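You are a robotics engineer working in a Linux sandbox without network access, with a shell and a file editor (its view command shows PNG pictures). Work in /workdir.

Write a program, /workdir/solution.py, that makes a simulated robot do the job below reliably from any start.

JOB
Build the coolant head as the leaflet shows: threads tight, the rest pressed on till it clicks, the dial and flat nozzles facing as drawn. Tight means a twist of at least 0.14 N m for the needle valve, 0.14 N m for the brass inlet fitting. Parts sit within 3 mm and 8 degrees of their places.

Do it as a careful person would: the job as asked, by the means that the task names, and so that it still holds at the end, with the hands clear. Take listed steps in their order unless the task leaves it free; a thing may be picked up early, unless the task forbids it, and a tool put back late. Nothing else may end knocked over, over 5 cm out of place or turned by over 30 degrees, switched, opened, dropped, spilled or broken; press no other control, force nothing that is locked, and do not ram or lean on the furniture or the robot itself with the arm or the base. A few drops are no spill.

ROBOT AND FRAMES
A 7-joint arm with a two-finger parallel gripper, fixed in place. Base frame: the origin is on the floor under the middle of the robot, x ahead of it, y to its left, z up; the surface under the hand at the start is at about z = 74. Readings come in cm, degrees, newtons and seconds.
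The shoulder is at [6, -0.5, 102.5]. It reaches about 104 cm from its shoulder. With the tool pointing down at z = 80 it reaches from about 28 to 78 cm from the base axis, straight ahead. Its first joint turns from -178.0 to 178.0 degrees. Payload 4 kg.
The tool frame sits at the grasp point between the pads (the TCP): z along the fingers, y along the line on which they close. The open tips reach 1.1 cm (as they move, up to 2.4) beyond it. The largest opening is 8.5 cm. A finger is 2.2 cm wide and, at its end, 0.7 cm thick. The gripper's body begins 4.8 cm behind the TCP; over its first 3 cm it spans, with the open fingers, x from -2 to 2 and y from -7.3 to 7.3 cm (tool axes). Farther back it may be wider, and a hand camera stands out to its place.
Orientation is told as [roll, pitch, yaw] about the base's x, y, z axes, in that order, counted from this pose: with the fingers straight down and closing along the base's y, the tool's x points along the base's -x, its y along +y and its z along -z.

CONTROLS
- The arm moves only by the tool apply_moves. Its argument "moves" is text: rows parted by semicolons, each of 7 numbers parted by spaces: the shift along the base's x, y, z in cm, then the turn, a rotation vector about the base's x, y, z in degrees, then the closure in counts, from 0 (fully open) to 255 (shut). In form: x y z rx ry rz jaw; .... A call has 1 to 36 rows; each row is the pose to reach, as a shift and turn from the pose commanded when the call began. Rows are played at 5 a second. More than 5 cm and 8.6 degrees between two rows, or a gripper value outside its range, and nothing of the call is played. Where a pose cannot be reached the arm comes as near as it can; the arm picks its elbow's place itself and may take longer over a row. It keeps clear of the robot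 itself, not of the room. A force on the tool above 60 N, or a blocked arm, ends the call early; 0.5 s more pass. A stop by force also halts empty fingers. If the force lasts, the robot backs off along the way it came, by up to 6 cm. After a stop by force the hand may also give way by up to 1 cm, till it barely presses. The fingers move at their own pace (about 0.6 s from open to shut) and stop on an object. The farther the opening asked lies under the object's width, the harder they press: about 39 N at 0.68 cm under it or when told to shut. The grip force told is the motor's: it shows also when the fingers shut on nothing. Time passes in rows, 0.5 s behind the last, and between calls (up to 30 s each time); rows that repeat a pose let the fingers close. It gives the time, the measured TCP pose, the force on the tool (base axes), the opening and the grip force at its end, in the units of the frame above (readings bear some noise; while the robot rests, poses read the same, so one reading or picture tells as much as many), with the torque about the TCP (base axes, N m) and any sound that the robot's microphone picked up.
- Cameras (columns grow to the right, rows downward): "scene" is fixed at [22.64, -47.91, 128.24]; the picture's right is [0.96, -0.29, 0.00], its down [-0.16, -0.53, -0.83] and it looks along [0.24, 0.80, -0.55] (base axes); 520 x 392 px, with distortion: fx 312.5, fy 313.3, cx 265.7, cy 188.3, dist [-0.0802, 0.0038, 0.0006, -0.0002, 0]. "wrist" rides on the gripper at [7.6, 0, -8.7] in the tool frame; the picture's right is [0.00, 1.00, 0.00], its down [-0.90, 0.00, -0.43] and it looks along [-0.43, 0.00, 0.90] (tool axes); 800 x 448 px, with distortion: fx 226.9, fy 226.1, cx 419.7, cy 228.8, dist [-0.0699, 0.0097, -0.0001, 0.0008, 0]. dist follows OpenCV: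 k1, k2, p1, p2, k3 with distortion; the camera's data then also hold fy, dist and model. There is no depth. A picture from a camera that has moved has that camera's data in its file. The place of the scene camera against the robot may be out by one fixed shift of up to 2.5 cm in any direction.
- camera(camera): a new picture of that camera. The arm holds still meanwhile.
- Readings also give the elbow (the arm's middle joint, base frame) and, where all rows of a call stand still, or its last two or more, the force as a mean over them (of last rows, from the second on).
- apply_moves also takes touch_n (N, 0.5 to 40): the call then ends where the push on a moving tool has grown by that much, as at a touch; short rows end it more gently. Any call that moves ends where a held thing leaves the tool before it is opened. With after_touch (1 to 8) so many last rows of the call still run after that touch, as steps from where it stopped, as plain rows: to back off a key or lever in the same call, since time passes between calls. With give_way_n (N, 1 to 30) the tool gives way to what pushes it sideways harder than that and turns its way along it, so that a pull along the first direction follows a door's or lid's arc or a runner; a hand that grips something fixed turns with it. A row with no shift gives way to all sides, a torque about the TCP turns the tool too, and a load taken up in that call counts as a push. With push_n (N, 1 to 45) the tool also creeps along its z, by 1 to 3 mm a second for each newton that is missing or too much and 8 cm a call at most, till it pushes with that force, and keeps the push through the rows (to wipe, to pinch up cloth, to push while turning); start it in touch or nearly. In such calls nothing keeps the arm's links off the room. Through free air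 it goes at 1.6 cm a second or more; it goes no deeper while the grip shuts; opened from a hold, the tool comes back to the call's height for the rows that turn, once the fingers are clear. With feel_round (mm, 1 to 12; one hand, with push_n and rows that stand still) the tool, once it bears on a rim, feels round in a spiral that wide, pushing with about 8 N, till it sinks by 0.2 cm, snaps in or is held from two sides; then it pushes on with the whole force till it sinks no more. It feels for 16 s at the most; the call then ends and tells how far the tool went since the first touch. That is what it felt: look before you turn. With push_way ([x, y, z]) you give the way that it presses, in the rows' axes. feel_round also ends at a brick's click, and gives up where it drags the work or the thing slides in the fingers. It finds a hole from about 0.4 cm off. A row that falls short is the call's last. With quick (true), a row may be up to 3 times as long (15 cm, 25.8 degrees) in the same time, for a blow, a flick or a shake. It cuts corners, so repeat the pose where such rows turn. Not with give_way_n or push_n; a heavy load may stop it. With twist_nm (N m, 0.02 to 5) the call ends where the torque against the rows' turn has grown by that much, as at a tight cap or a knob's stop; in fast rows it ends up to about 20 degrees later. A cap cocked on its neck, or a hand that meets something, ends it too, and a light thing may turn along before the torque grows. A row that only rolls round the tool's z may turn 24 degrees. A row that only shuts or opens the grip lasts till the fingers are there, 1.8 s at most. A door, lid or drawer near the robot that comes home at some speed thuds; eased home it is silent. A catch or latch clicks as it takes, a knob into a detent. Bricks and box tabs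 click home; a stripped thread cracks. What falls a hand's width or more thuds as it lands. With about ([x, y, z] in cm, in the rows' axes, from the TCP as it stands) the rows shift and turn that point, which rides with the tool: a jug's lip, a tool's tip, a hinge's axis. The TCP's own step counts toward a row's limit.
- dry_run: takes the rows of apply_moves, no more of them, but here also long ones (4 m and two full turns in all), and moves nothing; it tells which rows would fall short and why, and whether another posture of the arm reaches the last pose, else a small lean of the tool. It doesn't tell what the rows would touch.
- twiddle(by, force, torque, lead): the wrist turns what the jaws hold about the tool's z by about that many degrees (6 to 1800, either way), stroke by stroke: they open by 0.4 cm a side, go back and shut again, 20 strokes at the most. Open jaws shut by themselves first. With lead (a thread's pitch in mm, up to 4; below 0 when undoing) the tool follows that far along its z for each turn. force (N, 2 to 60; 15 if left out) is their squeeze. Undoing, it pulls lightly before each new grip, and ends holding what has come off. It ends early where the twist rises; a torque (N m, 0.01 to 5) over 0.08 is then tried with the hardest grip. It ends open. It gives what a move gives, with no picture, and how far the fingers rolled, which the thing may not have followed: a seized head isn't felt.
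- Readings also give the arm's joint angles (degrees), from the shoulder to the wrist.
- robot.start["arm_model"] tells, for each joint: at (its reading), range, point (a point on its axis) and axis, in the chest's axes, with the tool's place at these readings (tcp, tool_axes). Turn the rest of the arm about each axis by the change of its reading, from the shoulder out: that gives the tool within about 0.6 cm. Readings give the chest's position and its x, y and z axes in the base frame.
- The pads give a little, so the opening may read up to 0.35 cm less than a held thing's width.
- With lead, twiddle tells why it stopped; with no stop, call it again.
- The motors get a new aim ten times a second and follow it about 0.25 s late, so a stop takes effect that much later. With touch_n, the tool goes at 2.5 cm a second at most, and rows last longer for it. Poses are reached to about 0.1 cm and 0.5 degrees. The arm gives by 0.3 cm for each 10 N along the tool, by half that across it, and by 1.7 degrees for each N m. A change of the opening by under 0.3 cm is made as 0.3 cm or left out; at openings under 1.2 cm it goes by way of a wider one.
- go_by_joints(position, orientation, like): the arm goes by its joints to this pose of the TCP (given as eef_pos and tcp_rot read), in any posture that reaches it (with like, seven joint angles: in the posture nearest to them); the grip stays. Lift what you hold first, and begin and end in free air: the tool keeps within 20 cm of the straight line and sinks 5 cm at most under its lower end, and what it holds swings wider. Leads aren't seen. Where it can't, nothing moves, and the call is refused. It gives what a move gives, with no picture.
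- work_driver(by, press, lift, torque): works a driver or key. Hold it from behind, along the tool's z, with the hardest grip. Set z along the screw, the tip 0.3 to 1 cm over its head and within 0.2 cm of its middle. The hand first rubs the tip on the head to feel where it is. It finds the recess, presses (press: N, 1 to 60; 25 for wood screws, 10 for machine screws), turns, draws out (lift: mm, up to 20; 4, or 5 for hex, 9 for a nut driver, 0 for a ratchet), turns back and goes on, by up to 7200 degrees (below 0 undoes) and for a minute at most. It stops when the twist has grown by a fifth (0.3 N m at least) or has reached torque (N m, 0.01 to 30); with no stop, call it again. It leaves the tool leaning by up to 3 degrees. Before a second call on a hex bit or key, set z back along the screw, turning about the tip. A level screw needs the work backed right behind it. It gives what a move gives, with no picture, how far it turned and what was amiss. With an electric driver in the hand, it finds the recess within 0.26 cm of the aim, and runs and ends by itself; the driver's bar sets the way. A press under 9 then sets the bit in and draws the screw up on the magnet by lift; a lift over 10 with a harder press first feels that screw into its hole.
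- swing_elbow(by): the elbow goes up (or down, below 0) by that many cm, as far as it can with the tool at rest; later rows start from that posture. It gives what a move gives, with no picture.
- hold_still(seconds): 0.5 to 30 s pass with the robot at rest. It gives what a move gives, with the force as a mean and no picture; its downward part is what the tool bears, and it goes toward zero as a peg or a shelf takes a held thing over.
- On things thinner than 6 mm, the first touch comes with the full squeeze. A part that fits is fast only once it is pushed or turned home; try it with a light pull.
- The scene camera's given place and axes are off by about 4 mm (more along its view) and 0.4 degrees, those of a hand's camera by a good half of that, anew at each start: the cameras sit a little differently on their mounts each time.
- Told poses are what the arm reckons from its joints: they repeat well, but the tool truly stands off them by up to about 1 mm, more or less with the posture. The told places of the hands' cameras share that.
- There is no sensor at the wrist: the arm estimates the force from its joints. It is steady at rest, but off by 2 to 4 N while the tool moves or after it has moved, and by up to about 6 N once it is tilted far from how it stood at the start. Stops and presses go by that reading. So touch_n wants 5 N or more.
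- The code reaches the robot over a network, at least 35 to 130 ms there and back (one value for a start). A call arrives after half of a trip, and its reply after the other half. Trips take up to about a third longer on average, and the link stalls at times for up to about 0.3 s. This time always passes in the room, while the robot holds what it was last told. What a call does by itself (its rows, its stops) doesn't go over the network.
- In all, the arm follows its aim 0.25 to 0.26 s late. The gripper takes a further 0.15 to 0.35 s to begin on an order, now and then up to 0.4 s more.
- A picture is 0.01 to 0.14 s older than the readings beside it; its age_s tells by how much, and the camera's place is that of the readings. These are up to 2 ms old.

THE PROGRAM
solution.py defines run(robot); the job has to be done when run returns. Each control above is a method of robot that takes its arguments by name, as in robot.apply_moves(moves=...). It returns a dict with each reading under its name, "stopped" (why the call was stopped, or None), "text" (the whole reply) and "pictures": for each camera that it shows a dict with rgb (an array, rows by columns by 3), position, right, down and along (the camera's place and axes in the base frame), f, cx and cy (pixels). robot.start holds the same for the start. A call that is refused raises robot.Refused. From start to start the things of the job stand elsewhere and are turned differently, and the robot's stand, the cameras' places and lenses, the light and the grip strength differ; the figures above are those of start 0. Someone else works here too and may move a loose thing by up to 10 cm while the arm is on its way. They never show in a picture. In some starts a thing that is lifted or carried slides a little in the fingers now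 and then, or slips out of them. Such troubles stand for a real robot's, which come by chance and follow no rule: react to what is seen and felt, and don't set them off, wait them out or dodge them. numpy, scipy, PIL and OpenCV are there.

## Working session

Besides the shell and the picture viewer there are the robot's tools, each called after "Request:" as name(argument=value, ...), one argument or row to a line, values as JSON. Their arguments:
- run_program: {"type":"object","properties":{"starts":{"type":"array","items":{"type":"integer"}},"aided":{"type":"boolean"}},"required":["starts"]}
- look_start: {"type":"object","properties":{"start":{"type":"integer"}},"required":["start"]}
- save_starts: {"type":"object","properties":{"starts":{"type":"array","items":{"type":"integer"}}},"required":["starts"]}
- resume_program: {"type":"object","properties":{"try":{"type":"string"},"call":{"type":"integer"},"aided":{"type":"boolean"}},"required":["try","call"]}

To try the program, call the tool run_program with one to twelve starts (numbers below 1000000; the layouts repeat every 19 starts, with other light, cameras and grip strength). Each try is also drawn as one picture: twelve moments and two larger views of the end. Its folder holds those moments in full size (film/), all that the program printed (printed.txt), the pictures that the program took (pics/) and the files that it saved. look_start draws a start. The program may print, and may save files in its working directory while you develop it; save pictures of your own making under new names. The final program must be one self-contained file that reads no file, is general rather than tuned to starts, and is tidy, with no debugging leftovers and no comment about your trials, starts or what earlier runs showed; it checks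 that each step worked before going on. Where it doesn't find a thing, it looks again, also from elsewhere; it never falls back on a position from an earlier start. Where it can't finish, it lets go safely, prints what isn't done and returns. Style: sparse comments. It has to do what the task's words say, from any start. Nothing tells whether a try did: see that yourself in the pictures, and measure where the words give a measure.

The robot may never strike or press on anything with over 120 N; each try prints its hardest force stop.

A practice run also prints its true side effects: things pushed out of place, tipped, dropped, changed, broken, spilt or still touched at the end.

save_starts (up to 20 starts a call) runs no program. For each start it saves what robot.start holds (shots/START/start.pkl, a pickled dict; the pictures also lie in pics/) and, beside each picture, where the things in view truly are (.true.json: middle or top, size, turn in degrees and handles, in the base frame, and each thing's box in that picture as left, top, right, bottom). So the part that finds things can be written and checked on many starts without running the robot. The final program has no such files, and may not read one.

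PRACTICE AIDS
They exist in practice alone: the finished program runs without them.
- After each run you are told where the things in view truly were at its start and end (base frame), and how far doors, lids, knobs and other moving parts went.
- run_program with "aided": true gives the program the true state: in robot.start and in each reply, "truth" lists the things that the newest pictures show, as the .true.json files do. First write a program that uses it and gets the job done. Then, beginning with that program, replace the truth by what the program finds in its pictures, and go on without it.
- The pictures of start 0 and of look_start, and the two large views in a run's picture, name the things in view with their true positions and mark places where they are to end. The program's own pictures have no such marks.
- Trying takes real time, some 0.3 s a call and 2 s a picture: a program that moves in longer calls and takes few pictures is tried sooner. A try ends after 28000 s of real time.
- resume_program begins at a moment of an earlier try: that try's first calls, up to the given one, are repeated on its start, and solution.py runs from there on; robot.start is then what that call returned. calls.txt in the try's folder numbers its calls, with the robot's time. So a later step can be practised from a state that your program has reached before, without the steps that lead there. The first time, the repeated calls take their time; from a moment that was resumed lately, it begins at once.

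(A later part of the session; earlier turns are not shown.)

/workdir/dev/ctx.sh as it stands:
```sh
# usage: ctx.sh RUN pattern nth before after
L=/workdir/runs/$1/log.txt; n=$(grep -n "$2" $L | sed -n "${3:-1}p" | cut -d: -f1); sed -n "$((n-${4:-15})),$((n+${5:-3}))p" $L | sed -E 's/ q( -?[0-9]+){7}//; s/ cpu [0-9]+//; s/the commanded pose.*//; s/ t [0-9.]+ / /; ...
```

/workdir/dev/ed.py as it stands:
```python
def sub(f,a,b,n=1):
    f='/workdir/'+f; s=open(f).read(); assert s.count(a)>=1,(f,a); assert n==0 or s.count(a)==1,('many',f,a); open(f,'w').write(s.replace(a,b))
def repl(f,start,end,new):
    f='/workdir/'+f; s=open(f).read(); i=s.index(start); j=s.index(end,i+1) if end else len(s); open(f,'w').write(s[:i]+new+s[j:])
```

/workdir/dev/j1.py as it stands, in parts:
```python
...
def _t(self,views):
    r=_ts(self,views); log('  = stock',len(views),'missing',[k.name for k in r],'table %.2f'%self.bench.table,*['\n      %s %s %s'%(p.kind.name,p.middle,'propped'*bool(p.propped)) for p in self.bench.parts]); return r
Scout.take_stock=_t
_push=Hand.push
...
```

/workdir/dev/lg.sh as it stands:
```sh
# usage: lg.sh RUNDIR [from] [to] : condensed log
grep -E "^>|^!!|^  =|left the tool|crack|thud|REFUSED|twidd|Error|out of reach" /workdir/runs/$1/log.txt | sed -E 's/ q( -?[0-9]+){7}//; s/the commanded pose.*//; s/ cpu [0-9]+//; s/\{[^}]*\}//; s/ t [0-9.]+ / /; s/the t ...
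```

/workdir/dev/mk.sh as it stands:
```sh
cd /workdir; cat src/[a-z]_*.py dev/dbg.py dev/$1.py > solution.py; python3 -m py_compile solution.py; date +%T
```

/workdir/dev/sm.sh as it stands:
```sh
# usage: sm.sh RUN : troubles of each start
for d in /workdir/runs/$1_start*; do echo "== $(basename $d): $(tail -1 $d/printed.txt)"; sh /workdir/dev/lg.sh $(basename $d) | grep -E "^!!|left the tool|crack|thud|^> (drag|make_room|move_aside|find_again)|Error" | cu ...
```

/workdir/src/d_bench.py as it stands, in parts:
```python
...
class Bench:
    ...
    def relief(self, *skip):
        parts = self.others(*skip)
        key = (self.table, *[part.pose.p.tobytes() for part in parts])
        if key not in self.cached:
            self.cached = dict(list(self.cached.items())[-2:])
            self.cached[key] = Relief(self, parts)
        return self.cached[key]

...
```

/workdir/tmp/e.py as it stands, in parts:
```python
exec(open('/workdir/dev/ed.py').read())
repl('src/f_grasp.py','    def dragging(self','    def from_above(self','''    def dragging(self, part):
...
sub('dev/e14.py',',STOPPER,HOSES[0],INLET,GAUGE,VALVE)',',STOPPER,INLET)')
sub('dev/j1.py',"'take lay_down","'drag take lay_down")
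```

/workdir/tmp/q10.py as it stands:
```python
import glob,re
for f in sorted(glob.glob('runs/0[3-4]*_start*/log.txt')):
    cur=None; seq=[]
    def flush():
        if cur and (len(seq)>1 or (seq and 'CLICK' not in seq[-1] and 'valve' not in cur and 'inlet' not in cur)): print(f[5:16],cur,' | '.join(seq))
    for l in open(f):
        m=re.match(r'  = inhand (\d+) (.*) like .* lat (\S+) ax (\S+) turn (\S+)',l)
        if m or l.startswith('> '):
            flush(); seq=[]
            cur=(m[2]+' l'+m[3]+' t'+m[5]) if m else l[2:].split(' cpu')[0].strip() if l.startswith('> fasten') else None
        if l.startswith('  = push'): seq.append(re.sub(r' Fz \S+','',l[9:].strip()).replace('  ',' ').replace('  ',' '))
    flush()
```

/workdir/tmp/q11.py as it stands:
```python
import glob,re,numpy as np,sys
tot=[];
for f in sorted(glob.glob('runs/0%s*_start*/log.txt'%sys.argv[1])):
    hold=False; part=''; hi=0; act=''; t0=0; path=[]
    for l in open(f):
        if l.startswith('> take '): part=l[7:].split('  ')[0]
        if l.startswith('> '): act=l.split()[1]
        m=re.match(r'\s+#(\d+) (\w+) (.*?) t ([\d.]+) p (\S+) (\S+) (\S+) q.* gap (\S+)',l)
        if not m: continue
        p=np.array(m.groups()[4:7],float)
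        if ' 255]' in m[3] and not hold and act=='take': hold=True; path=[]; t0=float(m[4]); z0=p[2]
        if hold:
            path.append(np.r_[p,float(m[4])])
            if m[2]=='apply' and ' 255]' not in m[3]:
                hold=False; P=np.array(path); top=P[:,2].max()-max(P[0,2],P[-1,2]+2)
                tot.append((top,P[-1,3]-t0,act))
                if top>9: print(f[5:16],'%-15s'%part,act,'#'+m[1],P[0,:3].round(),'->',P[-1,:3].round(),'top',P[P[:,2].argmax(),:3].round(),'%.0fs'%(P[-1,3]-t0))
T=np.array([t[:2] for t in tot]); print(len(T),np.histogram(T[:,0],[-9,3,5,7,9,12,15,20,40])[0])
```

```bash
cd /workdir && sed -i 's/^                if top>9: print/                if top>int(sys.argv[2]): print/' tmp/q11.py && python3 tmp/q11.py 43 12; grep -h "= route" runs/043_start86/log.txt | cut -c10-150; sh dev/sm.sh 043; sh dev/lg.sh 043_start81 | grep -v "= route" | tail -22
```

```text
043_start81 needle nozzle   insert #530 [ 64. -13.  77.] -> [57. 19. 83.] top [ 57.  18. 111.] 23s
043_start81 fan nozzle      lay_down #702 [ 51. -21.  77.] -> [ 54. -18.  77.] top [ 58.   1. 100.] 43s
043_start86 needle valve    lay_down #104 [68. 51. 77.] -> [29. 43. 77.] top [ 64.  50. 101.] 29s
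043_start86 medium hose     insert #553 [56. -9. 86.] -> [54. 22. 87.] top [ 55.   3. 104.] 45s
043_start86 flat nozzle     lay_down #662 [81.  9. 77.] -> [35. 41. 77.] top [ 46.  20. 110.] 15s
043_start86 fan nozzle      lay_down #728 [66. 21. 76.] -> [35. 39. 76.] top [53. 29. 96.] 30s
46 [10 12  8  6  4  1  1  4]
 low_route ok dq [18 -1 13 13 93 32 22] z 81 83 84 85 85 85 ends 85 0.0s
 low_route ok dq [  72   -1   31    5   82   47 -239] z 81 102 82 82 82 82 82 82 82 82 82 81 ends 85 81 0.0s
 low_route ok dq [ 32 -22  55  21 117 -62 -15] z 81 83 83 84 85 85 85 ends 85 0.0s
 low_route ok dq [ 27   2  25 -19 -70  15 -96] z 81 83 81 81 82 81 ends 83 81 0.0s
 low_route ok dq [  27  -23   49   19  -53  -12 -185] z 81 82 82 82 83 87 87 88 88 85 ends 85 0.0s
 low_route ok dq [ 17 -16  -4  36   3 -20  47] z 81 86 86 85 81 ends 81 0.0s
 low_route ok dq [  10  -22   36   14  -40   -8 -184] z 81 82 82 82 83 87 88 88 88 85 ends 85 0.0s
 low_route ok dq [ -6  -9 -15  19  14 -11 144] z 81 81 81 81 81 81 81 81 ends 81 0.0s
 low_route ok dq [-88 -16 -59  14 -85 -62  14] z 81 83 84 85 86 85 ends 85 0.0s
 low_route ok dq [ 26 -31   5  97 -65 -68  37] z 81 82 82 82 82 82 81 81 ends 81 0.0s
 low_route ok dq [ -23  -25   28   36  -46  -11 -158] z 81 83 83 83 83 86 87 87 84 ends 84 0.0s
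 low_route ok dq [ 24 -20 -52  50  50 -27 297] z 80 81 81 81 82 82 85 85 85 85 85 85 80 80 ends 80 0.0s
 low_route ok dq [ 27   1  42 -45  47  53 -94] z 81 84 86 88 89 88 ends 88 0.0s
 low_route ok dq [  60   -2   18    1  -50  -14 -203] z 81 82 82 89 89 89 90 89 87 85 ends 85 0.0s
 low_route ok dq [ 11  -6  -7  10 -13 -19  94] z 88 94 94 94 89 88 ends 88 0.0s
 low_route ok dq [  54    5   33   -4  -22    6 -168] z 91 102 103 104 102 97 97 97 91 ends 91 0.0s
 low_route ok dq [ -2   3 -36   1  22   2 159] z 94 94 94 100 100 100 100 100 94 ends 94 0.0s
 low_route ok dq [ 50 -19  -7  73  80  -4 105] z 81 82 83 92 94 95 95 94 86 ends 86 0.0s
 low_route ok dq [72 -9 -9 17 89 79 35] z 81 82 83 84 89 94 97 98 91 ends 91 0.0s
 low_route NO dq [ 37 -15  -5  39   8   4  39] z 81 81 ends 0.0s
 route ok dq [ 37 -15  -5  39   8   4  39] z 81 110 81 ends 88 81 0.1s
 low_route NO dq [-27 -30  18  17 184 118  27] z 81 94 ends 0.0s
 low_route NO dq [-49 -26 -13  16 190 132  24] z 81 94 ends 0.0s
 low_route NO dq [ -3 -27  51  17 173 103  34] z 81 94 ends 0.0s
 route ok dq [-27 -30  18  17 184 118  27] z 81 94 ends 94 0.0s
 low_route ok dq [  53  -16   34   39  -31  -19 -270] z 81 89 93 93 96 96 93 93 86 86 81 81 81 ends 81 0.0s
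 low_route ok dq [-101  -51  -29   23 -114  -16   64] z 81 84 86 89 93 96 97 ends 97 0.0s
== 043_start81: the coolant head is built
!! take the fingers missed the stopper;the held thing left the tool;!! take the fan nozzle slipped out;> find_again fan nozzle ;!! insert the fan nozzle has shifted in the fingers;
== 043_start86: the coolant head is built

 #639 go_by_joints REFUSED [ 31.14 -17.57 105.06] [-46. -23. -6. 133. -9. 36. 11.]
 #640 go_by_joints REFUSED [ 31.54 -21.28 102.85] [-46. -11. -3. 124. -6. 43. 39.]
 #643 go_by_joints REFUSED [ 31.54 -21.28 102.85] [-46. -11. -3. 124. -6. 43. 39.]
> take fan nozzle G(r0.3 c0.0 t0 w4.0 o6.4 sq0)
 = refit 43 fan nozzle like 0.99 sight 1.00 moved [0.07 0.03 0. ] turn 0.1 
> lay_down
> take fan nozzle G(r0.0 c1.8 t57 w2.1 o4.5 sq1)
 = refit 44 fan nozzle like 0.99 sight 1.00 moved [ 0.02 -0.12 0. ] turn 0.2 
 = inhand 45 fan nozzle like 0.66 -> 0.66 (0.74) lat 0.02 ax -0.02 turn 0.0
!! insert the fan nozzle has shifted in the fingers
> lay_down
> take fan nozzle G(r0.0 c1.8 t57 w2.1 o4.5 sq1)
 = refit 46 fan nozzle like 0.98 sight 1.00 moved [ 0.07 -0.12 0. ] turn 0.5 
 = inhand 47 fan nozzle like 0.82 -> 0.82 (0.87) lat -0.01 ax 0.04 turn 0.0
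 = push 20 lat -0.02 rad -0.01 dz -0.69 CLICK Fz 3.2 sunk 0.95
 = letgo end [ 0.01 0.09 -0.95]
> square_up fan nozzle
 = refit 48 fan nozzle like 0.81 sight 0.99 moved [-0.02 0.08 0. ] turn 0.1 
> square_up fan nozzle
 = refit 49 fan nozzle like 0.98 sight 0.99 moved [ 0.07 -0.09 0. ] turn 1.2 
> square_up flat nozzle
 = refit 50 flat nozzle like 0.91 sight 0.61 moved [ 0.09 -0.02 0. ] turn 3.5 
```

```bash
cd /workdir && python3 - <<'E'
exec(open('/workdir/dev/ed.py').read())
sub('dev/j1.py',"""        return r
    setattr(Pilot,name,g)""","""            if name=='low_route' and (not r or z.max()>max(z[0],z[-1])+14):
                import pickle,gzip; W=lambda ws:[([(p.R,p.p) for p in w],q) for w,q in ws]; c=dict(self.chain.__dict__); c['tool']=(c['tool'].R,c['tool'].p)
                pickle.dump(dict(chain=c,layers=self.relief.layers[:1],table=self.bench.table,outline=self.outline,ups=W(ups),downs=W(downs)),gzip.open('route%d.pkl'%len(_LOG),'wb',1))
        return r
    setattr(Pilot,name,g)""")
E
sh dev/mk.sh j1
```

```text
01:56:27
```

Request:
run_program(
  starts=[88,89,90,91,92,93,94,95],
)

```text
start 88: the program ran to its end; ended at 1663 s after 684 calls; force stops 0; side effects: none; picture: runs/044_start88/film.png
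truly, at the start (base frame, cm): needle valve middle [43.8, 52.9, 75.1], turned 24.0 degrees; needle valve middle [42.8, 31.6, 75.1], turned 128.0 degrees; needle valve middle [51.7, 66.1, 75.1], turned 42.0 degrees; needle valve middle [61.1, 41.9, 75.1], turned 159.0 degrees; brass inlet fitting middle [48.5, 45.1, 75.2], turned -27.0 degrees; black stopper middle [41.1, 65.8, 75.0], turned 121.0 degrees; pressure gauge middle [53.5, -11.1, 75.1], turned -159.0 degrees; stub coolant hose middle [41.1, 22.2, 75.0], turned 78.0 degrees; short coolant hose middle [61.6, 6.2, 79.6], turned -90.0 degrees; medium coolant hose middle [61.6, -8.2, 81.1], turned -90.0 degrees; long coolant hose middle [61.6, 1.4, 82.5], turned -90.0 degrees; needle nozzle middle [39.7, -7.0, 74.7], turned -32.0 degrees; round nozzle middle [78.4, -2.0, 74.9], turned -48.0 degrees; flat nozzle middle [52.2, -1.5, 74.8], turned 112.0 degrees; fan nozzle middle [37.7, -18.6, 74.8], turned 5.0 degrees
truly, at the end (base frame, cm): needle valve middle [49.2, 33.1, 78.3], turned -137.0 degrees; needle valve middle [49.2, 27.7, 78.3], turned -110.0 degrees; needle valve middle [49.2, 16.9, 78.3], turned -107.0 degrees; needle valve middle [49.2, 22.3, 78.3], turned -129.0 degrees; brass inlet fitting middle [51.5, 38.5, 78.8], turned -134.0 degrees; black stopper middle [49.2, 11.5, 77.4], turned -113.0 degrees; pressure gauge middle [53.8, 11.5, 79.4], turned -90.0 degrees; stub coolant hose middle [53.8, 33.1, 79.2], turned -45.0 degrees; short coolant hose middle [53.8, 27.7, 80.7], turned 16.0 degrees; medium coolant hose middle [53.8, 22.3, 82.1], turned -166.0 degrees; long coolant hose middle [53.8, 16.9, 83.6], turned 46.0 degrees; needle nozzle middle [53.8, 33.1, 84.3], turned 163.0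 degrees; round nozzle middle [53.8, 27.7, 86.3], turned 157.0 degrees; flat nozzle middle [53.8, 22.3, 89.4], turned 90.0 degrees; fan nozzle middle [53.8, 16.9, 92.3], turned 90.0 degrees; hose block middle [61.6, 1.4, 75.2], turned -90.0 degrees
the coolant head is built

start 89: the program ran to its end; ended at 1820 s after 790 calls; force stops 0; side effects: none; picture: runs/044_start89/film.png
truly, at the start (base frame, cm): needle valve middle [42.7, 35.2, 75.1], turned 118.0 degrees; needle valve middle [63.9, 58.6, 75.1], turned 122.0 degrees; needle valve middle [45.9, 47.9, 75.1], turned 93.0 degrees; needle valve middle [46.9, 56.9, 75.1], turned 135.0 degrees; brass inlet fitting middle [55.5, 54.2, 75.2], turned -147.0 degrees; black stopper middle [56.9, 21.9, 75.0], turned -178.0 degrees; pressure gauge middle [63.6, 15.7, 75.1], turned 2.0 degrees; stub coolant hose middle [66.0, -34.6, 75.0], turned 50.0 degrees; short coolant hose middle [62.9, -2.6, 79.6], turned -96.0 degrees; medium coolant hose middle [61.3, -17.0, 81.1], turned -96.0 degrees; long coolant hose middle [62.3, -7.4, 82.5], turned -96.0 degrees; needle nozzle middle [38.5, -11.1, 74.7], turned 128.0 degrees; round nozzle middle [79.2, -15.9, 74.9], turned -17.0 degrees; flat nozzle middle [51.5, -4.6, 74.8], turned 71.0 degrees; fan nozzle middle [72.8, -6.6, 74.8], turned -7.0 degrees; valve block middle [59.0, 43.2, 75.2], turned -92.0 degrees
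truly, at the end (base frame, cm): needle valve middle [49.2, 12.3, 78.3], turned -112.0 degrees; needle valve middle [49.2, 6.9, 78.3], turned -152.0 degrees; needle valve middle [49.2, 23.1, 78.3], turned -167.0 degrees; needle valve middle [49.2, 17.7, 78.3], turned -107.0 degrees; brass inlet fitting middle [51.5, 28.5, 78.8], turned -123.0 degrees; black stopper middle [49.2, 1.5, 77.4], turned 159.0 degrees; pressure gauge middle [53.8, 1.5, 79.4], turned -90.0 degrees; stub coolant hose middle [53.8, 23.1, 79.2], turned -43.0 degrees; short coolant hose middle [53.8, 17.7, 80.7], turned -3.0 degrees; medium coolant hose middle [53.8, 12.3, 82.1], turned -82.0 degrees; long coolant hose middle [53.8, 6.9, 83.6], turned 99.0 degrees; needle nozzle middle [53.8, 23.1, 84.3], turned 141.0 degrees; round nozzle middle [53.8, 17.7, 86.3], turned 101.0 degrees; flat nozzle middle [53.8, 12.3, 89.4], turned 90.0 degrees; fan nozzle middle [53.8, 6.9, 92.3], turned 90.0 degrees; hose block middle [62.3, -7.4, 75.2], turned -96.0 degrees
trying again: the needle valve has shifted in the fingers
trying again: the inlet fitting did not go into its seat
trying again: the needle nozzle has shifted in the fingers
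the coolant head is built

start 90: the program ran to its end; ended at 1726 s after 708 calls; force stops 0; side effects: none; picture: runs/044_start90/film.png
truly, at the start (base frame, cm): needle valve middle [43.2, 41.8, 75.1], turned 119.0 degrees; needle valve middle [69.9, 14.7, 75.1], turned -54.0 degrees; needle valve middle [44.4, 35.0, 75.1], turned 146.0 degrees; needle valve middle [67.5, 40.1, 75.1], turned 70.0 degrees; brass inlet fitting middle [52.5, 46.3, 75.2], turned -95.0 degrees; black stopper middle [66.2, -1.9, 75.0], turned 93.0 degrees; pressure gauge middle [62.3, 17.7, 75.1], turned 165.0 degrees; stub coolant hose middle [38.8, 4.9, 75.0], turned -81.0 degrees; short coolant hose middle [62.1, -14.6, 79.6], turned -86.0 degrees; medium coolant hose middle [63.0, -29.0, 81.1], turned -86.0 degrees; long coolant hose middle [62.4, -19.4, 82.5], turned -86.0 degrees; needle nozzle middle [53.8, -22.8, 74.7], turned -137.0 degrees; round nozzle middle [81.1, -11.1, 74.9], turned 22.0 degrees; flat nozzle middle [53.9, -28.4, 74.8], turned -81.0 degrees; fan nozzle middle [63.4, -37.4, 74.8], turned 58.0 degrees; valve block middle [56.0, 34.5, 75.2], turned -90.0 degrees
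truly, at the end (base frame, cm): needle valve middle [49.2, 7.7, 78.3], turned -107.0 degrees; needle valve middle [49.2, -3.1, 78.3], turned -111.0 degrees; needle valve middle [49.2, 13.1, 78.3], turned 120.0 degrees; needle valve middle [49.2, 2.3, 78.3], turned -106.0 degrees; brass inlet fitting middle [51.5, 18.5, 78.8], turned 145.0 degrees; black stopper middle [49.2, -8.5, 77.4], turned -132.0 degrees; pressure gauge middle [53.8, -8.5, 79.4], turned -90.0 degrees; stub coolant hose middle [53.8, 13.1, 79.2], turned -58.0 degrees; short coolant hose middle [53.8, 7.7, 80.7], turned 3.0 degrees; medium coolant hose middle [53.8, 2.3, 82.1], turned -86.0 degrees; long coolant hose middle [53.8, -3.1, 83.6], turned -87.0 degrees; needle nozzle middle [53.8, 13.1, 84.3], turned 120.0 degrees; round nozzle middle [53.8, 7.8, 86.3], turned 45.0 degrees; flat nozzle middle [53.8, 2.3, 89.4], turned 90.0 degrees; fan nozzle middle [53.8, -3.1, 92.3], turned 90.0 degrees; hose block middle [62.4, -19.4, 75.2], turned -86.0 degrees
trying again: the inlet fitting is not where it was
trying again: the inlet fitting slipped out
the coolant head is built

start 91: the program ran to its end; ended at 1719 s after 731 calls; force stops 1, the hardest at 60 N; side effects: none; picture: runs/044_start91/film.png
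truly, at the start (base frame, cm): needle valve middle [54.1, 57.9, 75.1], turned 64.0 degrees; needle valve middle [69.2, 32.8, 75.1], turned 85.0 degrees; needle valve middle [49.7, 34.0, 75.3], turned -96.0 degrees; needle valve middle [63.5, 46.5, 75.1], turned 124.0 degrees; brass inlet fitting middle [41.4, 35.7, 75.2], turned -138.0 degrees; black stopper middle [33.7, 36.7, 75.0], turned 60.0 degrees; pressure gauge middle [64.4, 28.1, 75.1], turned -4.0 degrees; stub coolant hose middle [57.3, -1.4, 75.0], turned -102.0 degrees; short coolant hose middle [62.0, -5.2, 79.6], turned -90.0 degrees; medium coolant hose middle [62.0, -19.6, 81.1], turned -90.0 degrees; long coolant hose middle [62.0, -10.0, 82.5], turned -90.0 degrees; needle nozzle middle [60.3, 19.2, 74.7], turned -42.0 degrees; round nozzle middle [71.6, -19.8, 74.9], turned -46.0 degrees; flat nozzle middle [43.7, -22.2, 74.8], turned 142.0 degrees; fan nozzle middle [44.3, -11.0, 74.8], turned -32.0 degrees; hose block middle [62.0, -10.0, 75.2], turned -90.0 degrees
truly, at the end (base frame, cm): needle valve middle [49.2, 23.1, 78.3], turned 179.0 degrees; needle valve middle [49.2, 17.7, 78.3], turned -115.0 degrees; needle valve middle [49.2, 6.9, 78.3], turned 162.0 degrees; needle valve middle [49.2, 12.3, 78.3], turned -118.0 degrees; brass inlet fitting middle [51.5, 28.5, 78.8], turned 160.0 degrees; black stopper middle [49.2, 1.5, 77.4], turned -89.0 degrees; pressure gauge middle [53.8, 1.5, 79.4], turned -90.0 degrees; stub coolant hose middle [53.8, 23.1, 79.2], turned 149.0 degrees; short coolant hose middle [53.8, 17.7, 80.7], turned 2.0 degrees; medium coolant hose middle [53.8, 12.3, 82.1], turned -77.0 degrees; long coolant hose middle [53.8, 6.9, 83.6], turned -77.0 degrees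; needle nozzle middle [53.7, 23.1, 84.3], turned 150.0 degrees; round nozzle middle [53.8, 17.7, 86.3], turned 179.0 degrees; flat nozzle middle [53.9, 12.3, 89.4], turned 90.0 degrees; fan nozzle middle [53.9, 6.9, 92.3], turned 90.0 degrees; hose block middle [62.0, -10.0, 75.2], turned -90.0 degrees
trying again: the needle valve did not go into its seat
trying again: on the way, stopped in row 1: the held thing left the tool; the commanded pose is now the measured one
trying again: on the way, the held thing left the tool; the commanded pose is now the measured one
the coolant head is built

start 92: the program ran to its end; ended at 1808 s after 762 calls; force stops 0; side effects: none; picture: runs/044_start92/film.png
truly, at the start (base frame, cm): needle valve middle [79.5, -20.9, 75.1], turned -12.0 degrees; needle valve middle [67.1, -24.2, 75.1], turned -137.0 degrees; needle valve middle [62.4, -37.3, 75.1], turned 115.0 degrees; needle valve middle [52.7, -18.5, 75.1], turned -179.0 degrees; brass inlet fitting middle [69.0, 1.9, 75.2], turned 4.0 degrees; black stopper middle [46.1, -18.9, 75.0], turned 55.0 degrees; pressure gauge middle [30.2, -35.3, 75.1], turned 17.0 degrees; stub coolant hose middle [21.8, -66.3, 75.0], turned -61.0 degrees; short coolant hose middle [43.7, -51.0, 79.6], turned -135.0 degrees; medium coolant hose middle [33.5, -61.2, 81.1], turned -135.0 degrees; long coolant hose middle [40.3, -54.4, 82.5], turned -135.0 degrees; needle nozzle middle [31.6, -51.1, 74.7], turned 162.0 degrees; round nozzle middle [57.6, -43.8, 74.9], turned -125.0 degrees; flat nozzle middle [39.9, -27.2, 74.8], turned -116.0 degrees; fan nozzle middle [23.1, -27.0, 74.8], turned 71.0 degrees; hose block middle [40.3, -54.4, 75.2], turned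 -135.0 degrees
truly, at the end (base frame, cm): needle valve middle [54.7, -22.0, 78.3], turned 139.0 degrees; needle valve middle [47.0, -29.6, 78.3], turned -175.0 degrees; needle valve middle [50.8, -25.8, 78.3], turned -167.0 degrees; needle valve middle [43.2, -33.4, 78.3], turned -166.0 degrees; brass inlet fitting middle [60.1, -19.8, 78.8], turned -134.0 degrees; black stopper middle [39.4, -37.3, 77.4], turned 163.0 degrees; pressure gauge middle [42.6, -40.5, 79.4], turned -134.0 degrees; stub coolant hose middle [57.9, -25.2, 79.2], turned 96.0 degrees; short coolant hose middle [54.1, -29.1, 80.7], turned -18.0 degrees; medium coolant hose middle [50.3, -32.9, 82.1], turned 27.0 degrees; long coolant hose middle [46.5, -36.7, 83.6], turned -2.0 degrees; needle nozzle middle [57.9, -25.2, 84.3], turned 135.0 degrees; round nozzle middle [54.1, -29.0, 86.3], turned 133.0 degrees; flat nozzle middle [50.3, -32.9, 89.4], turned 45.0 degrees; fan nozzle middle [46.4, -36.7, 92.3], turned 45.0 degrees; hose block middle [40.3, -54.4, 75.2], turned -135.0 degrees
trying again: the inlet fitting slipped out
the coolant head is built

start 93: the program ran to its end; ended at 1704 s after 713 calls; force stops 0; side effects: none; picture: runs/044_start93/film.png
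truly, at the start (base frame, cm): needle valve middle [66.9, 36.0, 75.1], turned -169.0 degrees; needle valve middle [61.8, 66.3, 75.1], turned 108.0 degrees; needle valve middle [67.3, 27.7, 75.1], turned 86.0 degrees; needle valve middle [65.2, 44.6, 75.1], turned 141.0 degrees; brass inlet fitting middle [44.4, 60.4, 75.2], turned -54.0 degrees; black stopper middle [60.9, 32.8, 75.0], turned 11.0 degrees; pressure gauge middle [77.6, 6.3, 75.1], turned -8.0 degrees; stub coolant hose middle [66.5, 18.2, 75.0], turned -17.0 degrees; short coolant hose middle [61.5, 11.2, 79.6], turned -83.0 degrees; medium coolant hose middle [63.2, -3.1, 81.1], turned -83.0 degrees; long coolant hose middle [62.0, 6.4, 82.5], turned -83.0 degrees; needle nozzle middle [42.9, 9.5, 74.7], turned -171.0 degrees; round nozzle middle [44.6, 2.6, 74.9], turned 139.0 degrees; flat nozzle middle [45.0, -6.2, 74.8], turned 33.0 degrees; fan nozzle middle [51.0, -17.4, 74.8], turned 147.0 degrees; hose block middle [62.0, 6.4, 75.2], turned -83.0 degrees
truly, at the end (base frame, cm): needle valve middle [49.2, 27.7, 78.3], turned -129.0 degrees; needle valve middle [49.2, 33.1, 78.3], turned -112.0 degrees; needle valve middle [49.2, 16.9, 78.3], turned -129.0 degrees; needle valve middle [49.2, 22.3, 78.3], turned -113.0 degrees; brass inlet fitting middle [51.5, 38.5, 78.8], turned -134.0 degrees; black stopper middle [49.2, 11.5, 77.4], turned -78.0 degrees; pressure gauge middle [53.8, 11.5, 79.4], turned -90.0 degrees; stub coolant hose middle [53.8, 33.1, 79.2], turned -25.0 degrees; short coolant hose middle [53.8, 27.7, 80.7], turned 21.0 degrees; medium coolant hose middle [53.8, 22.3, 82.1], turned 136.0 degrees; long coolant hose middle [53.8, 16.9, 83.6], turned -68.0 degrees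; needle nozzle middle [53.7, 33.1, 84.3], turned 168.0 degrees; round nozzle middle [53.7, 27.7, 86.3], turned -173.0 degrees; flat nozzle middle [53.8, 22.3, 89.4], turned 90.0 degrees; fan nozzle middle [53.8, 16.9, 92.3], turned 90.0 degrees; hose block middle [62.0, 6.4, 75.2], turned -83.0 degrees
the coolant head is built

start 94: the program ran to its end; ended at 1642 s after 693 calls; force stops 0; side effects: none; picture: runs/044_start94/film.png
truly, at the start (base frame, cm): needle valve middle [44.8, 49.5, 75.1], turned 22.0 degrees; needle valve middle [61.9, 40.9, 75.1], turned -142.0 degrees; needle valve middle [60.1, 20.6, 75.1], turned -51.0 degrees; needle valve middle [46.0, 67.2, 75.1], turned 162.0 degrees; brass inlet fitting middle [65.5, 31.6, 75.2], turned 25.0 degrees; black stopper middle [60.3, 36.6, 75.0], turned -151.0 degrees; pressure gauge middle [67.5, 27.1, 75.1], turned 0.0 degrees; stub coolant hose middle [48.2, -19.2, 75.0], turned 153.0 degrees; short coolant hose middle [60.6, 0.6, 79.6], turned -88.0 degrees; medium coolant hose middle [61.1, -13.8, 81.1], turned -88.0 degrees; long coolant hose middle [60.7, -4.2, 82.5], turned -88.0 degrees; needle nozzle middle [50.4, -4.2, 74.7], turned -59.0 degrees; round nozzle middle [70.5, -14.4, 74.9], turned -119.0 degrees; flat nozzle middle [66.9, 14.0, 74.8], turned -46.0 degrees; fan nozzle middle [45.4, 7.6, 74.8], turned 10.0 degrees; hose block middle [60.7, -4.2, 75.2], turned -88.0 degrees
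truly, at the end (base frame, cm): needle valve middle [49.2, 33.1, 78.3], turned -137.0 degrees; needle valve middle [49.2, 22.3, 78.3], turned -129.0 degrees; needle valve middle [49.2, 27.7, 78.3], turned -93.0 degrees; needle valve middle [49.2, 16.9, 78.3], turned -116.0 degrees; brass inlet fitting middle [51.5, 38.5, 78.8], turned -135.0 degrees; black stopper middle [49.2, 11.5, 77.4], turned -33.0 degrees; pressure gauge middle [53.8, 11.5, 79.4], turned -90.0 degrees; stub coolant hose middle [53.8, 33.1, 79.2], turned -59.0 degrees; short coolant hose middle [53.8, 27.7, 80.7], turned 18.0 degrees; medium coolant hose middle [53.8, 22.3, 82.1], turned -165.0 degrees; long coolant hose middle [53.8, 16.9, 83.6], turned -74.0 degrees; needle nozzle middle [53.8, 33.1, 84.3], turned -180.0 degrees; round nozzle middle [53.8, 27.7, 86.3], turned 174.0 degrees; flat nozzle middle [53.8, 22.3, 89.4], turned 90.0 degrees; fan nozzle middle [53.8, 16.9, 92.3], turned 90.0 degrees; hose block middle [60.7, -4.2, 75.2], turned -88.0 degrees
trying again: on the way, the held thing left the tool; the commanded pose is now the measured one
the coolant head is built

start 95: the program ran to its end; ended at 1557 s after 660 calls; force stops 0; side effects: none; picture: runs/044_start95/film.png
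truly, at the start (base frame, cm): needle valve middle [46.4, 34.4, 75.1], turned -153.0 degrees; needle valve middle [49.1, 22.6, 75.1], turned -143.0 degrees; needle valve middle [67.4, 28.3, 75.1], turned -86.0 degrees; needle valve middle [67.1, 20.2, 75.1], turned 118.0 degrees; brass inlet fitting middle [69.7, 36.9, 75.2], turned -151.0 degrees; black stopper middle [65.8, 13.6, 75.0], turned 24.0 degrees; pressure gauge middle [43.0, 16.0, 75.1], turned 87.0 degrees; stub coolant hose middle [53.4, -13.3, 75.0], turned -111.0 degrees; short coolant hose middle [68.3, -1.6, 79.6], turned -90.0 degrees; medium coolant hose middle [68.4, -16.0, 81.1], turned -90.0 degrees; long coolant hose middle [68.4, -6.4, 82.5], turned -90.0 degrees; needle nozzle middle [62.0, -25.1, 74.7], turned 77.0 degrees; round nozzle middle [45.1, 1.6, 74.9], turned -97.0 degrees; flat nozzle middle [42.3, -8.6, 74.8], turned -61.0 degrees; fan nozzle middle [68.9, -23.3, 74.8], turned -7.0 degrees
truly, at the end (base frame, cm): needle valve middle [54.2, 28.1, 78.3], turned -123.0 degrees; needle valve middle [54.2, 11.9, 78.3], turned -108.0 degrees; needle valve middle [54.2, 17.3, 78.3], turned -129.0 degrees; needle valve middle [54.2, 22.7, 78.3], turned -134.0 degrees; brass inlet fitting middle [56.5, 33.5, 78.8], turned -134.0 degrees; black stopper middle [54.2, 6.5, 77.4], turned -87.0 degrees; pressure gauge middle [58.8, 6.5, 79.4], turned -90.0 degrees; stub coolant hose middle [58.8, 28.1, 79.2], turned -158.0 degrees; short coolant hose middle [58.8, 22.7, 80.7], turned 17.0 degrees; medium coolant hose middle [58.8, 17.3, 82.1], turned 114.0 degrees; long coolant hose middle [58.8, 11.9, 83.6], turned 105.0 degrees; needle nozzle middle [58.7, 28.1, 84.3], turned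 -167.0 degrees; round nozzle middle [58.8, 22.7, 86.3], turned 170.0 degrees; flat nozzle middle [58.8, 17.3, 89.4], turned 90.0 degrees; fan nozzle middle [58.8, 11.9, 92.3], turned 90.0 degrees; hose block middle [68.3, -6.4, 75.2], turned -89.0 degrees
trying again: there is no clear way for the hand
the coolant head is built
```

```bash
cd /workdir; python3 tmp/q11.py 44 14; sh dev/sm.sh 044; grep -n -B12 -A6 "above 60\|force on the tool\|60 N" runs/044_start91/log.txt | sed -E 's/ q( -?[0-9]+){7}//' | cut -c1-220 | head -40; ls runs/044*/route*.pkl | wc -l
```

```text
044_start88 medium hose     insert #464 [62. -8. 86.] -> [54. 22. 87.] top [ 59.   2. 104.] 42s
044_start89 stub hose       insert #484 [ 67. -33.  77.] -> [55. 21. 80.] top [61. -6. 97.] 26s
044_start89 needle nozzle   lay_down #593 [ 39. -12.  77.] -> [39. 39. 77.] top [55.  6. 97.] 39s
044_start90 medium hose     insert #475 [ 63. -29.  86.] -> [54.  2. 87.] top [ 58. -13. 104.] 24s
044_start91 medium hose     insert #493 [ 62. -20.  86.] -> [54. 12. 87.] top [ 59.  -9. 104.] 22s
044_start92 medium hose     insert #525 [ 34. -61.  86.] -> [ 50. -33.  87.] top [ 40. -50. 103.] 50s
044_start92 needle nozzle   insert #587 [ 33. -51.  76.] -> [ 57. -24.  83.] top [ 56. -44. 104.] 33s
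044_start93 pressure gauge  insert #363 [77.  4. 76.] -> [54. 13. 82.] top [ 54.  13. 111.] 18s
044_start93 medium hose     insert #500 [63. -3. 86.] -> [54. 22. 87.] top [ 61.   3. 104.] 44s
044_start94 medium hose     insert #450 [ 61. -14.  86.] -> [54. 22. 87.] top [ 59.  -2. 104.] 42s
044_start95 medium hose     insert #424 [ 68. -16.  86.] -> [59. 17. 87.] top [ 66.  -6. 103.] 27s
044_start95 flat nozzle     lay_down #528 [43. -9. 76.] -> [54. -9. 76.] top [ 46.  -9. 102.] 17s
162 [45 47 18 23 13  7  7  2]
== 044_start88: the coolant head is built

== 044_start89: the coolant head is built
!! insert the valve has shifted in the fingers;!! insert the inlet fitting did not go into its seat;!! insert the needle nozzle has shifted in the fingers;
== 044_start90: the coolant head is built
!! take the inlet fitting is not where it was;> find_again inlet fitting ;the held thing left the tool;!! take the inlet fitting slipped out;> find_again inlet fitting ;
== 044_start91: the coolant head is built
> move_aside stub hose G(r1.4 c0.0 t0 w6.8 o8.5 sq0);!! insert the valve did not go into its seat;#261 apply 1r [0 0 2 0 0 0 255] p 48.44 5.62 84.48 gap 0.0 stops so far: 1, the hardest at 60 N stopped in ro;the held thing left the tool;> find_again valve ;#607 go_by dq 8 p 44.31 -20.12 83.48 gap 0.0 stops so far: 1, the hardest at 60 N stopped: the held thing lef;the held thing left the tool;> find_again flat nozzle ;
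== 044_start92: the coolant head is built
the held thing left the tool;!! take the inlet fitting slipped out;> find_again inlet fitting ;
== 044_start93: the coolant head is built

== 044_start94: the coolant head is built
2    the held thing left the tool;> find_again flat nozzle ;
== 044_start95: the coolant head is built
!! insert there is no clear way for the hand;
96-> insert  cpu 43
97-  = route low_route ok dq [ -6 -17  -9  55  76  13  69] z 82 82 83 83 85 85 85 ends 85 0.0s
98-   #71 go_by dq 0 t 140.8 p 51.39 51.42 82.26 F 1.0 1.2 -0.2 gap 2.56
99-   #72 go_by dq 0 t 142.2 p 50.78 45.77 82.88 F 0.9 1.5 -0.4 gap 2.56
100-   #73 go_by dq 0 t 143.7 p 50.12 40.21 83.35 F -0.4 0.3 1.0 gap 2.56
101-   #74 go_by dq 0 t 145.1 p 49.54 34.61 84.62 F -1.5 1.9 -0.6 gap 2.56
102-   #75 go_by dq 0 t 146.7 p 48.89 29.07 85.14 F -0.3 -0.7 1.5 gap 2.56
103-   #76 go_by dq 0 t 148.4 p 48.22 23.41 84.82 F -0.1 -0.1 0.6 gap 2.56
104-   #77 camera
105-  = inhand 2 needle valve like 0.90 -> 0.92 (0.93) lat 0.01 ax 0.15 turn 0.5
106-   #78 apply 4r [-0.02 -0.06 -1.9 0.53 -0.14 0.15 255] {'touch_n': 8} t 150.0 p 48.21 23.39 82.89 F 1.0 -0.4 -0.4 gap 2.56
107-   #79 apply 1r [-0 -0.04 -0.18 0 0 0 255]  t 150.8 p 48.21 23.36 82.7 F 1.5 -1.3 -1.3 gap 2.56
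108:   #80 apply 8r [0 0 -1.6 0 0 0 255] {'touch_n': 6} t 152.5 p 48.2 23.38 82.2 F 0.9 -0.7 2.4 gap 2.56 stopped in row 6: the force on the tool changed by as much as was asked; the commanded pose now lies on the ro
109-   #81 apply 12r [0 0 0 0 0 0 255] {'push_n': 10, 'push_way': [0, 0, -1], 'feel_round': 5} t 155.2 p 48.02 23.39 81.42 F -2.5 -0.7 6.4 gap 2.56 the tool went since the first touch: [-0.14, 0.01, -0.72] stopped in row
110-  = push 10 feel lat -0.04 rad -0.18 dz -0.78  held Fz -1.0 sunk 0.89
111-  = letgo end [-0.2   0.01 -0.89]
112-   #82 apply 3r [0 0 0 0 0 0 142]  t 156.8 p 48.03 23.4 81.42 F -0.4 -1.2 -0.9 gap 3.71
113-   #83 apply 4r [0 0 4.5 0 0 0 142]  t 158.2 p 48.03 23.4 85.96 F -2.0 0.2 -0.1 gap 3.71
114-> fasten needle valve cpu 43
--
172-   #130 go_by dq 0 t 325.9 p 33.23 43.3 81.53 F -2.4 1.0 1.8 gap 2.56
173-   #131 go_by dq 0 t 327.7 p 35.52 39.53 81.95 F -2.7 0.0 2.2 gap 2.56
174-   #132 go_by dq 1 t 329.5 p 37.82 35.65 82.44 F -1.8 0.8 1.1 gap 2.56
175-   #133 go_by dq 1 t 331.3 p 40.04 31.8 82.86 F -2.7 -0.9 1.8 gap 2.56
176-   #134 go_by dq 0 t 333.2 p 42.32 28.06 83.64 F -2.2 -0.8 2.4 gap 2.56
177-   #135 go_by dq 0 t 335.3 p 44.58 24.16 87.36 F -1.5 -0.4 1.6 gap 2.56
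178-   #136 go_by dq 0 t 337.2 p 46.79 20.34 87.74 F 0.0 -1.1 1.4 gap 2.56
179-   #137 go_by dq 0 t 338.8 p 49.06 16.46 84.56 F -1.0 -1.6 1.4 gap 2.56
180-   #138 camera
181-  = inhand 6 needle valve like 0.95 -> 0.95 (0.96) lat -0.05 ax -0.07 turn 0.9
182-   #139 apply 4r [0.02 -0.01 -1.9 0.23 0.85 -0.07 255] {'touch_n': 8} t 340.5 p 49.02 16.51 82.62 F -1.8 -0.2 0.3 gap 2.56
183-   #140 apply 1r [0.05 -0.02 -0.19 0 0 0 255]  t 341.3 p 49.06 16.48 82.4 F -1.3 0.1 1.3 gap 2.56
184:   #141 apply 8r [0 0 -1.6 0 0 0 255] {'touch_n': 6} t 343.3 p 48.96 16.42 81.36 F -4.1 -2.7 3.3 gap 2.56 stopped in row 7: the force on the tool changed by as much as was asked; the commanded pose now lies on the ro
185-  = letgo end [-0.09 -0.07 -0.67]
186-   #142 apply 3r [0 0 0 0 0 0 141]  t 344.9 p 49.09 16.47 81.38 F -2.0 -2.4 3.1 gap 3.85
187-   #143 apply 4r [0 0 4.5 0 0 0 141]  t 346.2 p 49.09 16.42 85.83 F -0.9 -1.8 0.9 gap 3.85
188-> fasten needle valve cpu 50
189-   #144 apply 3r [0 0 0 0 0 0 30]  t 348.0 p 49.09 16.45 85.88 F -1.0 -2.0 0.6 gap 7.52
190-   #145 go_by dq 0 t 350.5 p 45.38 18.78 84.65 F -1.5 1.0 3.1 gap 7.52
--
13
```

```bash
cd /workdir && grep -n -B14 -A6 "no clear way" runs/044_start95/log.txt | cut -c1-200 | head -40; sed -i 's/0\[3-4\]\*/0%s*/; s/log.txt.)):/log.txt'"'"'%__import__("sys").argv[1])):/' tmp/q10.py; python3 tmp/q10.py 44 | grep -v "^.*gauge.*held sunk\|held sunk 1.[45]. | 30 [^|]*CLICK[^|]*$" | cut -c1-250
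```

```text
643-   #514 camera
644-  = refit 34 flat nozzle like 0.99 sight 1.00 mid [42.29 -8.84 74.81] moved [ 0.01 -0.1   0.  ] turn 0.1 
645-   #515 apply 3r [0 0 0 0 0 0 123]  t 1318.9 p 42.64 -8.47 80.72 q -76 62 -19 140 79 -48 25 F 0.9 0.7 -0.6 gap 4.4
646-   #516 apply 1r [0.01 -0.1 0 -0 -0 -0.07 123]  t 1319.6 p 42.64 -8.64 80.72 q -76 62 -19 140 80 -48 25 F 0.9 1.3 -0.8 gap 4.4
647-   #517 apply 9r [0 0 -4.5 0 0 0 123] {'touch_n': 8} t 1322.0 p 42.66 -8.65 76.24 q -75 70 -16 136 78 -49 31 F 0.7 -0.6 -0.5 gap 4.4
648-   #518 apply 3r [0 0 0 0 0 0 255]  t 1323.7 p 42.66 -8.65 76.24 q -75 70 -16 136 78 -49 31 F 0.7 -0.7 -0.5 gap 2.09
649-   #519 apply 4r [0 0 4.5 0 0 0 255]  t 1325.0 p 42.6 -8.6 80.8 q -76 62 -19 140 79 -48 25 F 1.2 0.0 -2.3 gap 2.09
650-> insert  cpu 60
651-  = route low_route NO dq [107 -36  13 -27  -7  84  44] z 81 94 ends 0.0s
652-  = route low_route NO dq [ 85 -31 -19 -28   4  99  39] z 81 94 ends 0.0s
653-  = route low_route NO dq [128 -36  41 -26 -20  73  54] z 81 94 ends 0.0s
654-  = route route NO dq [107 -36  13 -27  -7  84  44] z 81 94 ends 0.0s
655-  = route route NO dq [ 85 -31 -19 -28   4  99  39] z 81 94 ends 0.0s
656-  = route route NO dq [128 -36  41 -26 -20  73  54] z 81 94 ends 0.0s
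657:!! insert there is no clear way for the hand
658-> back_off cpu 61
659-   #520 apply 4r [0 0 4.5 0 0 0 255]  t 1327.0 p 42.62 -8.59 85.29 q -78 53 -22 141 83 -47 15 F 1.2 -0.4 -3.3 gap 2.09
660-> lay_down cpu 61
661-  = route low_route ok dq [ 34  -2  24 -40  31 -28 -43] z 85 102 100 88 ends 99 88 0.0s
662-   #521 apply 10r [1.53 -0.32 14.04 0.03 0.13 -0.11 255]  t 1329.6 p 44.1 -8.94 99.31 q -82 24 -30 136 101 -54 -28 F 0.6 0.6 -3.1 gap 2.09
663-   #522 go_by dq 0 t 1331.0 p 46.44 -8.83 101.54 q -69 23 -17 129 104 -63 -30 F -0.6 -0.9 -2.8 gap 2.09
044_start88 pressure gauge l-0.01 t0.1 10 feel lat -0.05 rad 0.07 dz -1.36 sunk 1.43
044_start88 medium hose l-0.04 t0.8 10 feel lat 0.01 rad -0.47 dz -1.46 sunk 1.61 | 30 lat 0.10 rad 0.25 dz -0.16 CLICK sunk 1.76
044_start90 round nozzle l0.01 t0.0 20 lat 0.01 rad 0.01 dz -0.30 sunk 0.55 | 20 feel lat 0.05 rad -0.01 dz -0.37 CLICK held sunk 0.86
044_start91 short hose l0.05 t0.2 10 feel lat -0.03 rad 0.10 dz -1.29 sunk 1.46 | 30 lat 0.11 rad -0.02 dz -0.16 CLICK sunk 1.65
044_start91 needle nozzle l0.22 t0.0 20 lat 0.00 rad 0.01 dz -0.05 sunk -0.02 | 20 feel lat -0.33 rad -0.25 dz -1.08 CLICK held sunk 0.90
044_start92 medium hose l0.17 t0.3 10 feel lat -0.22 rad -0.02 dz -1.51 sunk 1.87 | 30 lat 0.17 rad 0.00 dz -0.13 CLICK sunk 2.00
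044_start93 short hose l0.14 t0.2 10 feel lat -0.09 rad -0.00 dz -1.34 sunk 1.52 | 30 lat 0.09 rad 0.05 dz -0.17 CLICK sunk 1.68
044_start93 medium hose l-0.06 t0.3 10 feel lat -0.30 rad -0.25 dz -1.47 sunk 1.61 | 30 lat 0.27 rad 0.30 dz -0.15 CLICK sunk 1.76
044_start94 medium hose l-0.11 t0.5 10 feel lat 0.05 rad -0.44 dz -1.42 sunk 1.59 | 30 lat -0.03 rad 0.31 dz -0.19 CLICK sunk 1.75
```

```bash
cd /workdir && n=$(grep -n "stops so far: 1" runs/044_start91/log.txt | head -1 | cut -d: -f1); sed -n "$((n-12)),$((n+32))p" runs/044_start91/log.txt | sed -E 's/ q( -?[0-9]+){7}//; s/stops so far: 1, the hardest at 60 N/S/; s/the commanded pose.*//' | cut -c1-200
```

```text
   #252 apply 2r [0 -0 -2 0 0 0 255]  t 702.5 p 48.63 5.81 84.55 F -0.9 -2.1 0.5 gap 2.56
   #253 camera
  = inhand 14 needle valve like 0.91 -> 0.93 (0.94) lat -0.17 ax -0.09 turn 2.2
   #254 apply 4r [0.01 -0 -1.9 1.12 1.93 -0.01 255] {'touch_n': 8} t 704.1 p 48.7 5.79 82.73 F -0.1 -1.6 1.7 gap 2.56
   #255 apply 1r [0.01 0 -0.23 0 0 0 255]  t 704.8 p 48.71 5.78 82.49 F 0.0 0.0 2.8 gap 2.56
   #256 apply 8r [0 0 -1.6 0 0 0 255] {'touch_n': 6} t 706.0 p 48.71 5.74 82.44 F -0.2 -1.0 2.4 gap 2.56 stopped in row 3: the force on the tool changed by as much as was asked; 
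   #257 apply 12r [0 0 0 0 0 0 255] {'push_n': 10, 'push_way': [0, 0, -1], 'feel_round': 5} t 723.8 p 48.58 5.72 81.63 F -0.8 -3.0 9.1 gap 2.56 the tool went since the first touch: [-0.09, 0.02, -0.08
   #258 go_by dq 0 t 724.6 p 48.57 5.72 81.63 F -1.2 -4.1 0.7 gap 2.56
  = push 10 feel lat 0.10 rad -0.09 dz -0.81   Fz 0.7 sunk 0.44
   #259 apply 3r [0 0 2.5 0 0 0 255]  t 725.8 p 48.56 5.67 82.21 F 9.1 1.8 -40.8 gap 2.56
!! insert the needle valve did not go into its seat
> back_off cpu 58
   #260 apply 4r [0 0 4.5 0 0 0 255]  t 726.7 p 48.53 5.64 82.44 F 1.3 -0.3 -0.5 gap 2.56 S stopped in row 2: the force on the tool passed its limit at 60 N (the readings are from after the stop); the
> lay_down cpu 58
  = route low_route ok dq [-63  14 -20 -24  36   1 160] z 84 85 85 83 88 87 87 86 82 ends 84 82 0.0s
   #261 apply 1r [0 0 2 0 0 0 255]  t 727.9 p 48.44 5.62 84.48 F -0.4 -0.3 0.2 gap 0.0 S stopped in row 1: the held thing left the tool; 
!! lay_down on the way, stopped in row 1: the held thing left the tool; 
> back_off cpu 58
   #262 apply 3r [0 0 0 0 0 0 255]  t 729.0 p 48.43 5.62 84.47 F -0.6 -0.4 -0.2 gap 0.0 S
  = letgo end [-0.22 -0.35  2.34]
   #263 apply 3r [0 0 0 0 0 0 165]  t 730.6 p 48.43 5.62 84.47 F -0.6 -0.4 -0.3 gap 2.99 S
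   #264 apply 4r [0 0 4.5 0 0 0 165]  t 732.0 p 48.44 5.59 89.02 F -0.7 -2.6 0.9 gap 2.99 S
> find_again needle valve   cpu 58
   #265 apply 3r [0 0 0 0 0 0 0]  t 734.0 p 48.41 5.59 88.99 F -1.0 -2.7 1.1 gap 8.53 S
   #266 go_by dq 1 t 736.5 p 47.52 6.48 90.25 F -0.7 -1.6 0.9 gap 8.53 S
   #267 go_by dq 1 t 739.1 p 46.82 4.93 91.29 F 1.4 -1.4 0.4 gap 8.53 S
   #268 go_by dq 1 t 741.7 p 47.09 1.28 92.85 F 0.1 -1.4 1.0 gap 8.53 S
   #269 go_by dq 0 t 744.2 p 48.9 -4.0 95.82 F -1.2 0.3 0.8 gap 8.53 S
   #270 camera
   #271 go_by dq 0 t 747.3 p 46.62 2.16 95.34 F 0.2 -2.1 0.5 gap 8.53 S
   #272 go_by dq 1 t 750.2 p 41.93 5.54 96.07 F 2.5 -1.9 0.5 gap 8.53 S
   #273 camera
   #274 go_by dq 5 t 752.9 p 44.3 9.74 95.45 F -0.6 -1.3 1.7 gap 8.53 S
   #275 go_by dq 1 t 755.3 p 45.48 13.47 95.37 F -0.2 -1.1 2.0 gap 8.53 S
   #276 go_by dq 1 t 757.8 p 45.73 16.64 95.86 F -1.0 -2.0 0.6 gap 8.53 S
   #277 camera
> fasten needle valve cpu 59
   #278 apply 3r [0 0 0 0 0 0 30]  t 760.4 p 45.74 16.64 95.88 F -0.9 -2.0 0.6 gap 7.52 S
   #279 go_by dq 0 t 762.8 p 47.49 13.44 92.62 F -0.3 -0.8 2.0 gap 7.52 S
   #280 go_by dq 0 t 765.2 p 48.74 10.26 89.4 F -0.5 0.7 1.0 gap 7.52 S
   #281 go_by dq 0 t 767.6 p 49.34 6.88 86.17 F -0.3 -1.8 1.5 gap 7.52 S
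   #282 camera
  = refit 15 needle valve like 0.96 sight 0.66 mid [49.42  6.95 78.81] moved [0.07 0.04 0.  ] turn 1.0 
   #283 apply 3r [0 0 0 0 0 0 131]  t 769.5 p 49.35 6.89 86.19 F -0.3 -1.8 1.4 gap 4.1 S
   #284 apply 1r [0 0 0 0 -0 -0.96 131]  t 770.3 p 49.35 6.88 86.19 F -0.9 -0.9 0.3 gap 4.1 S
```

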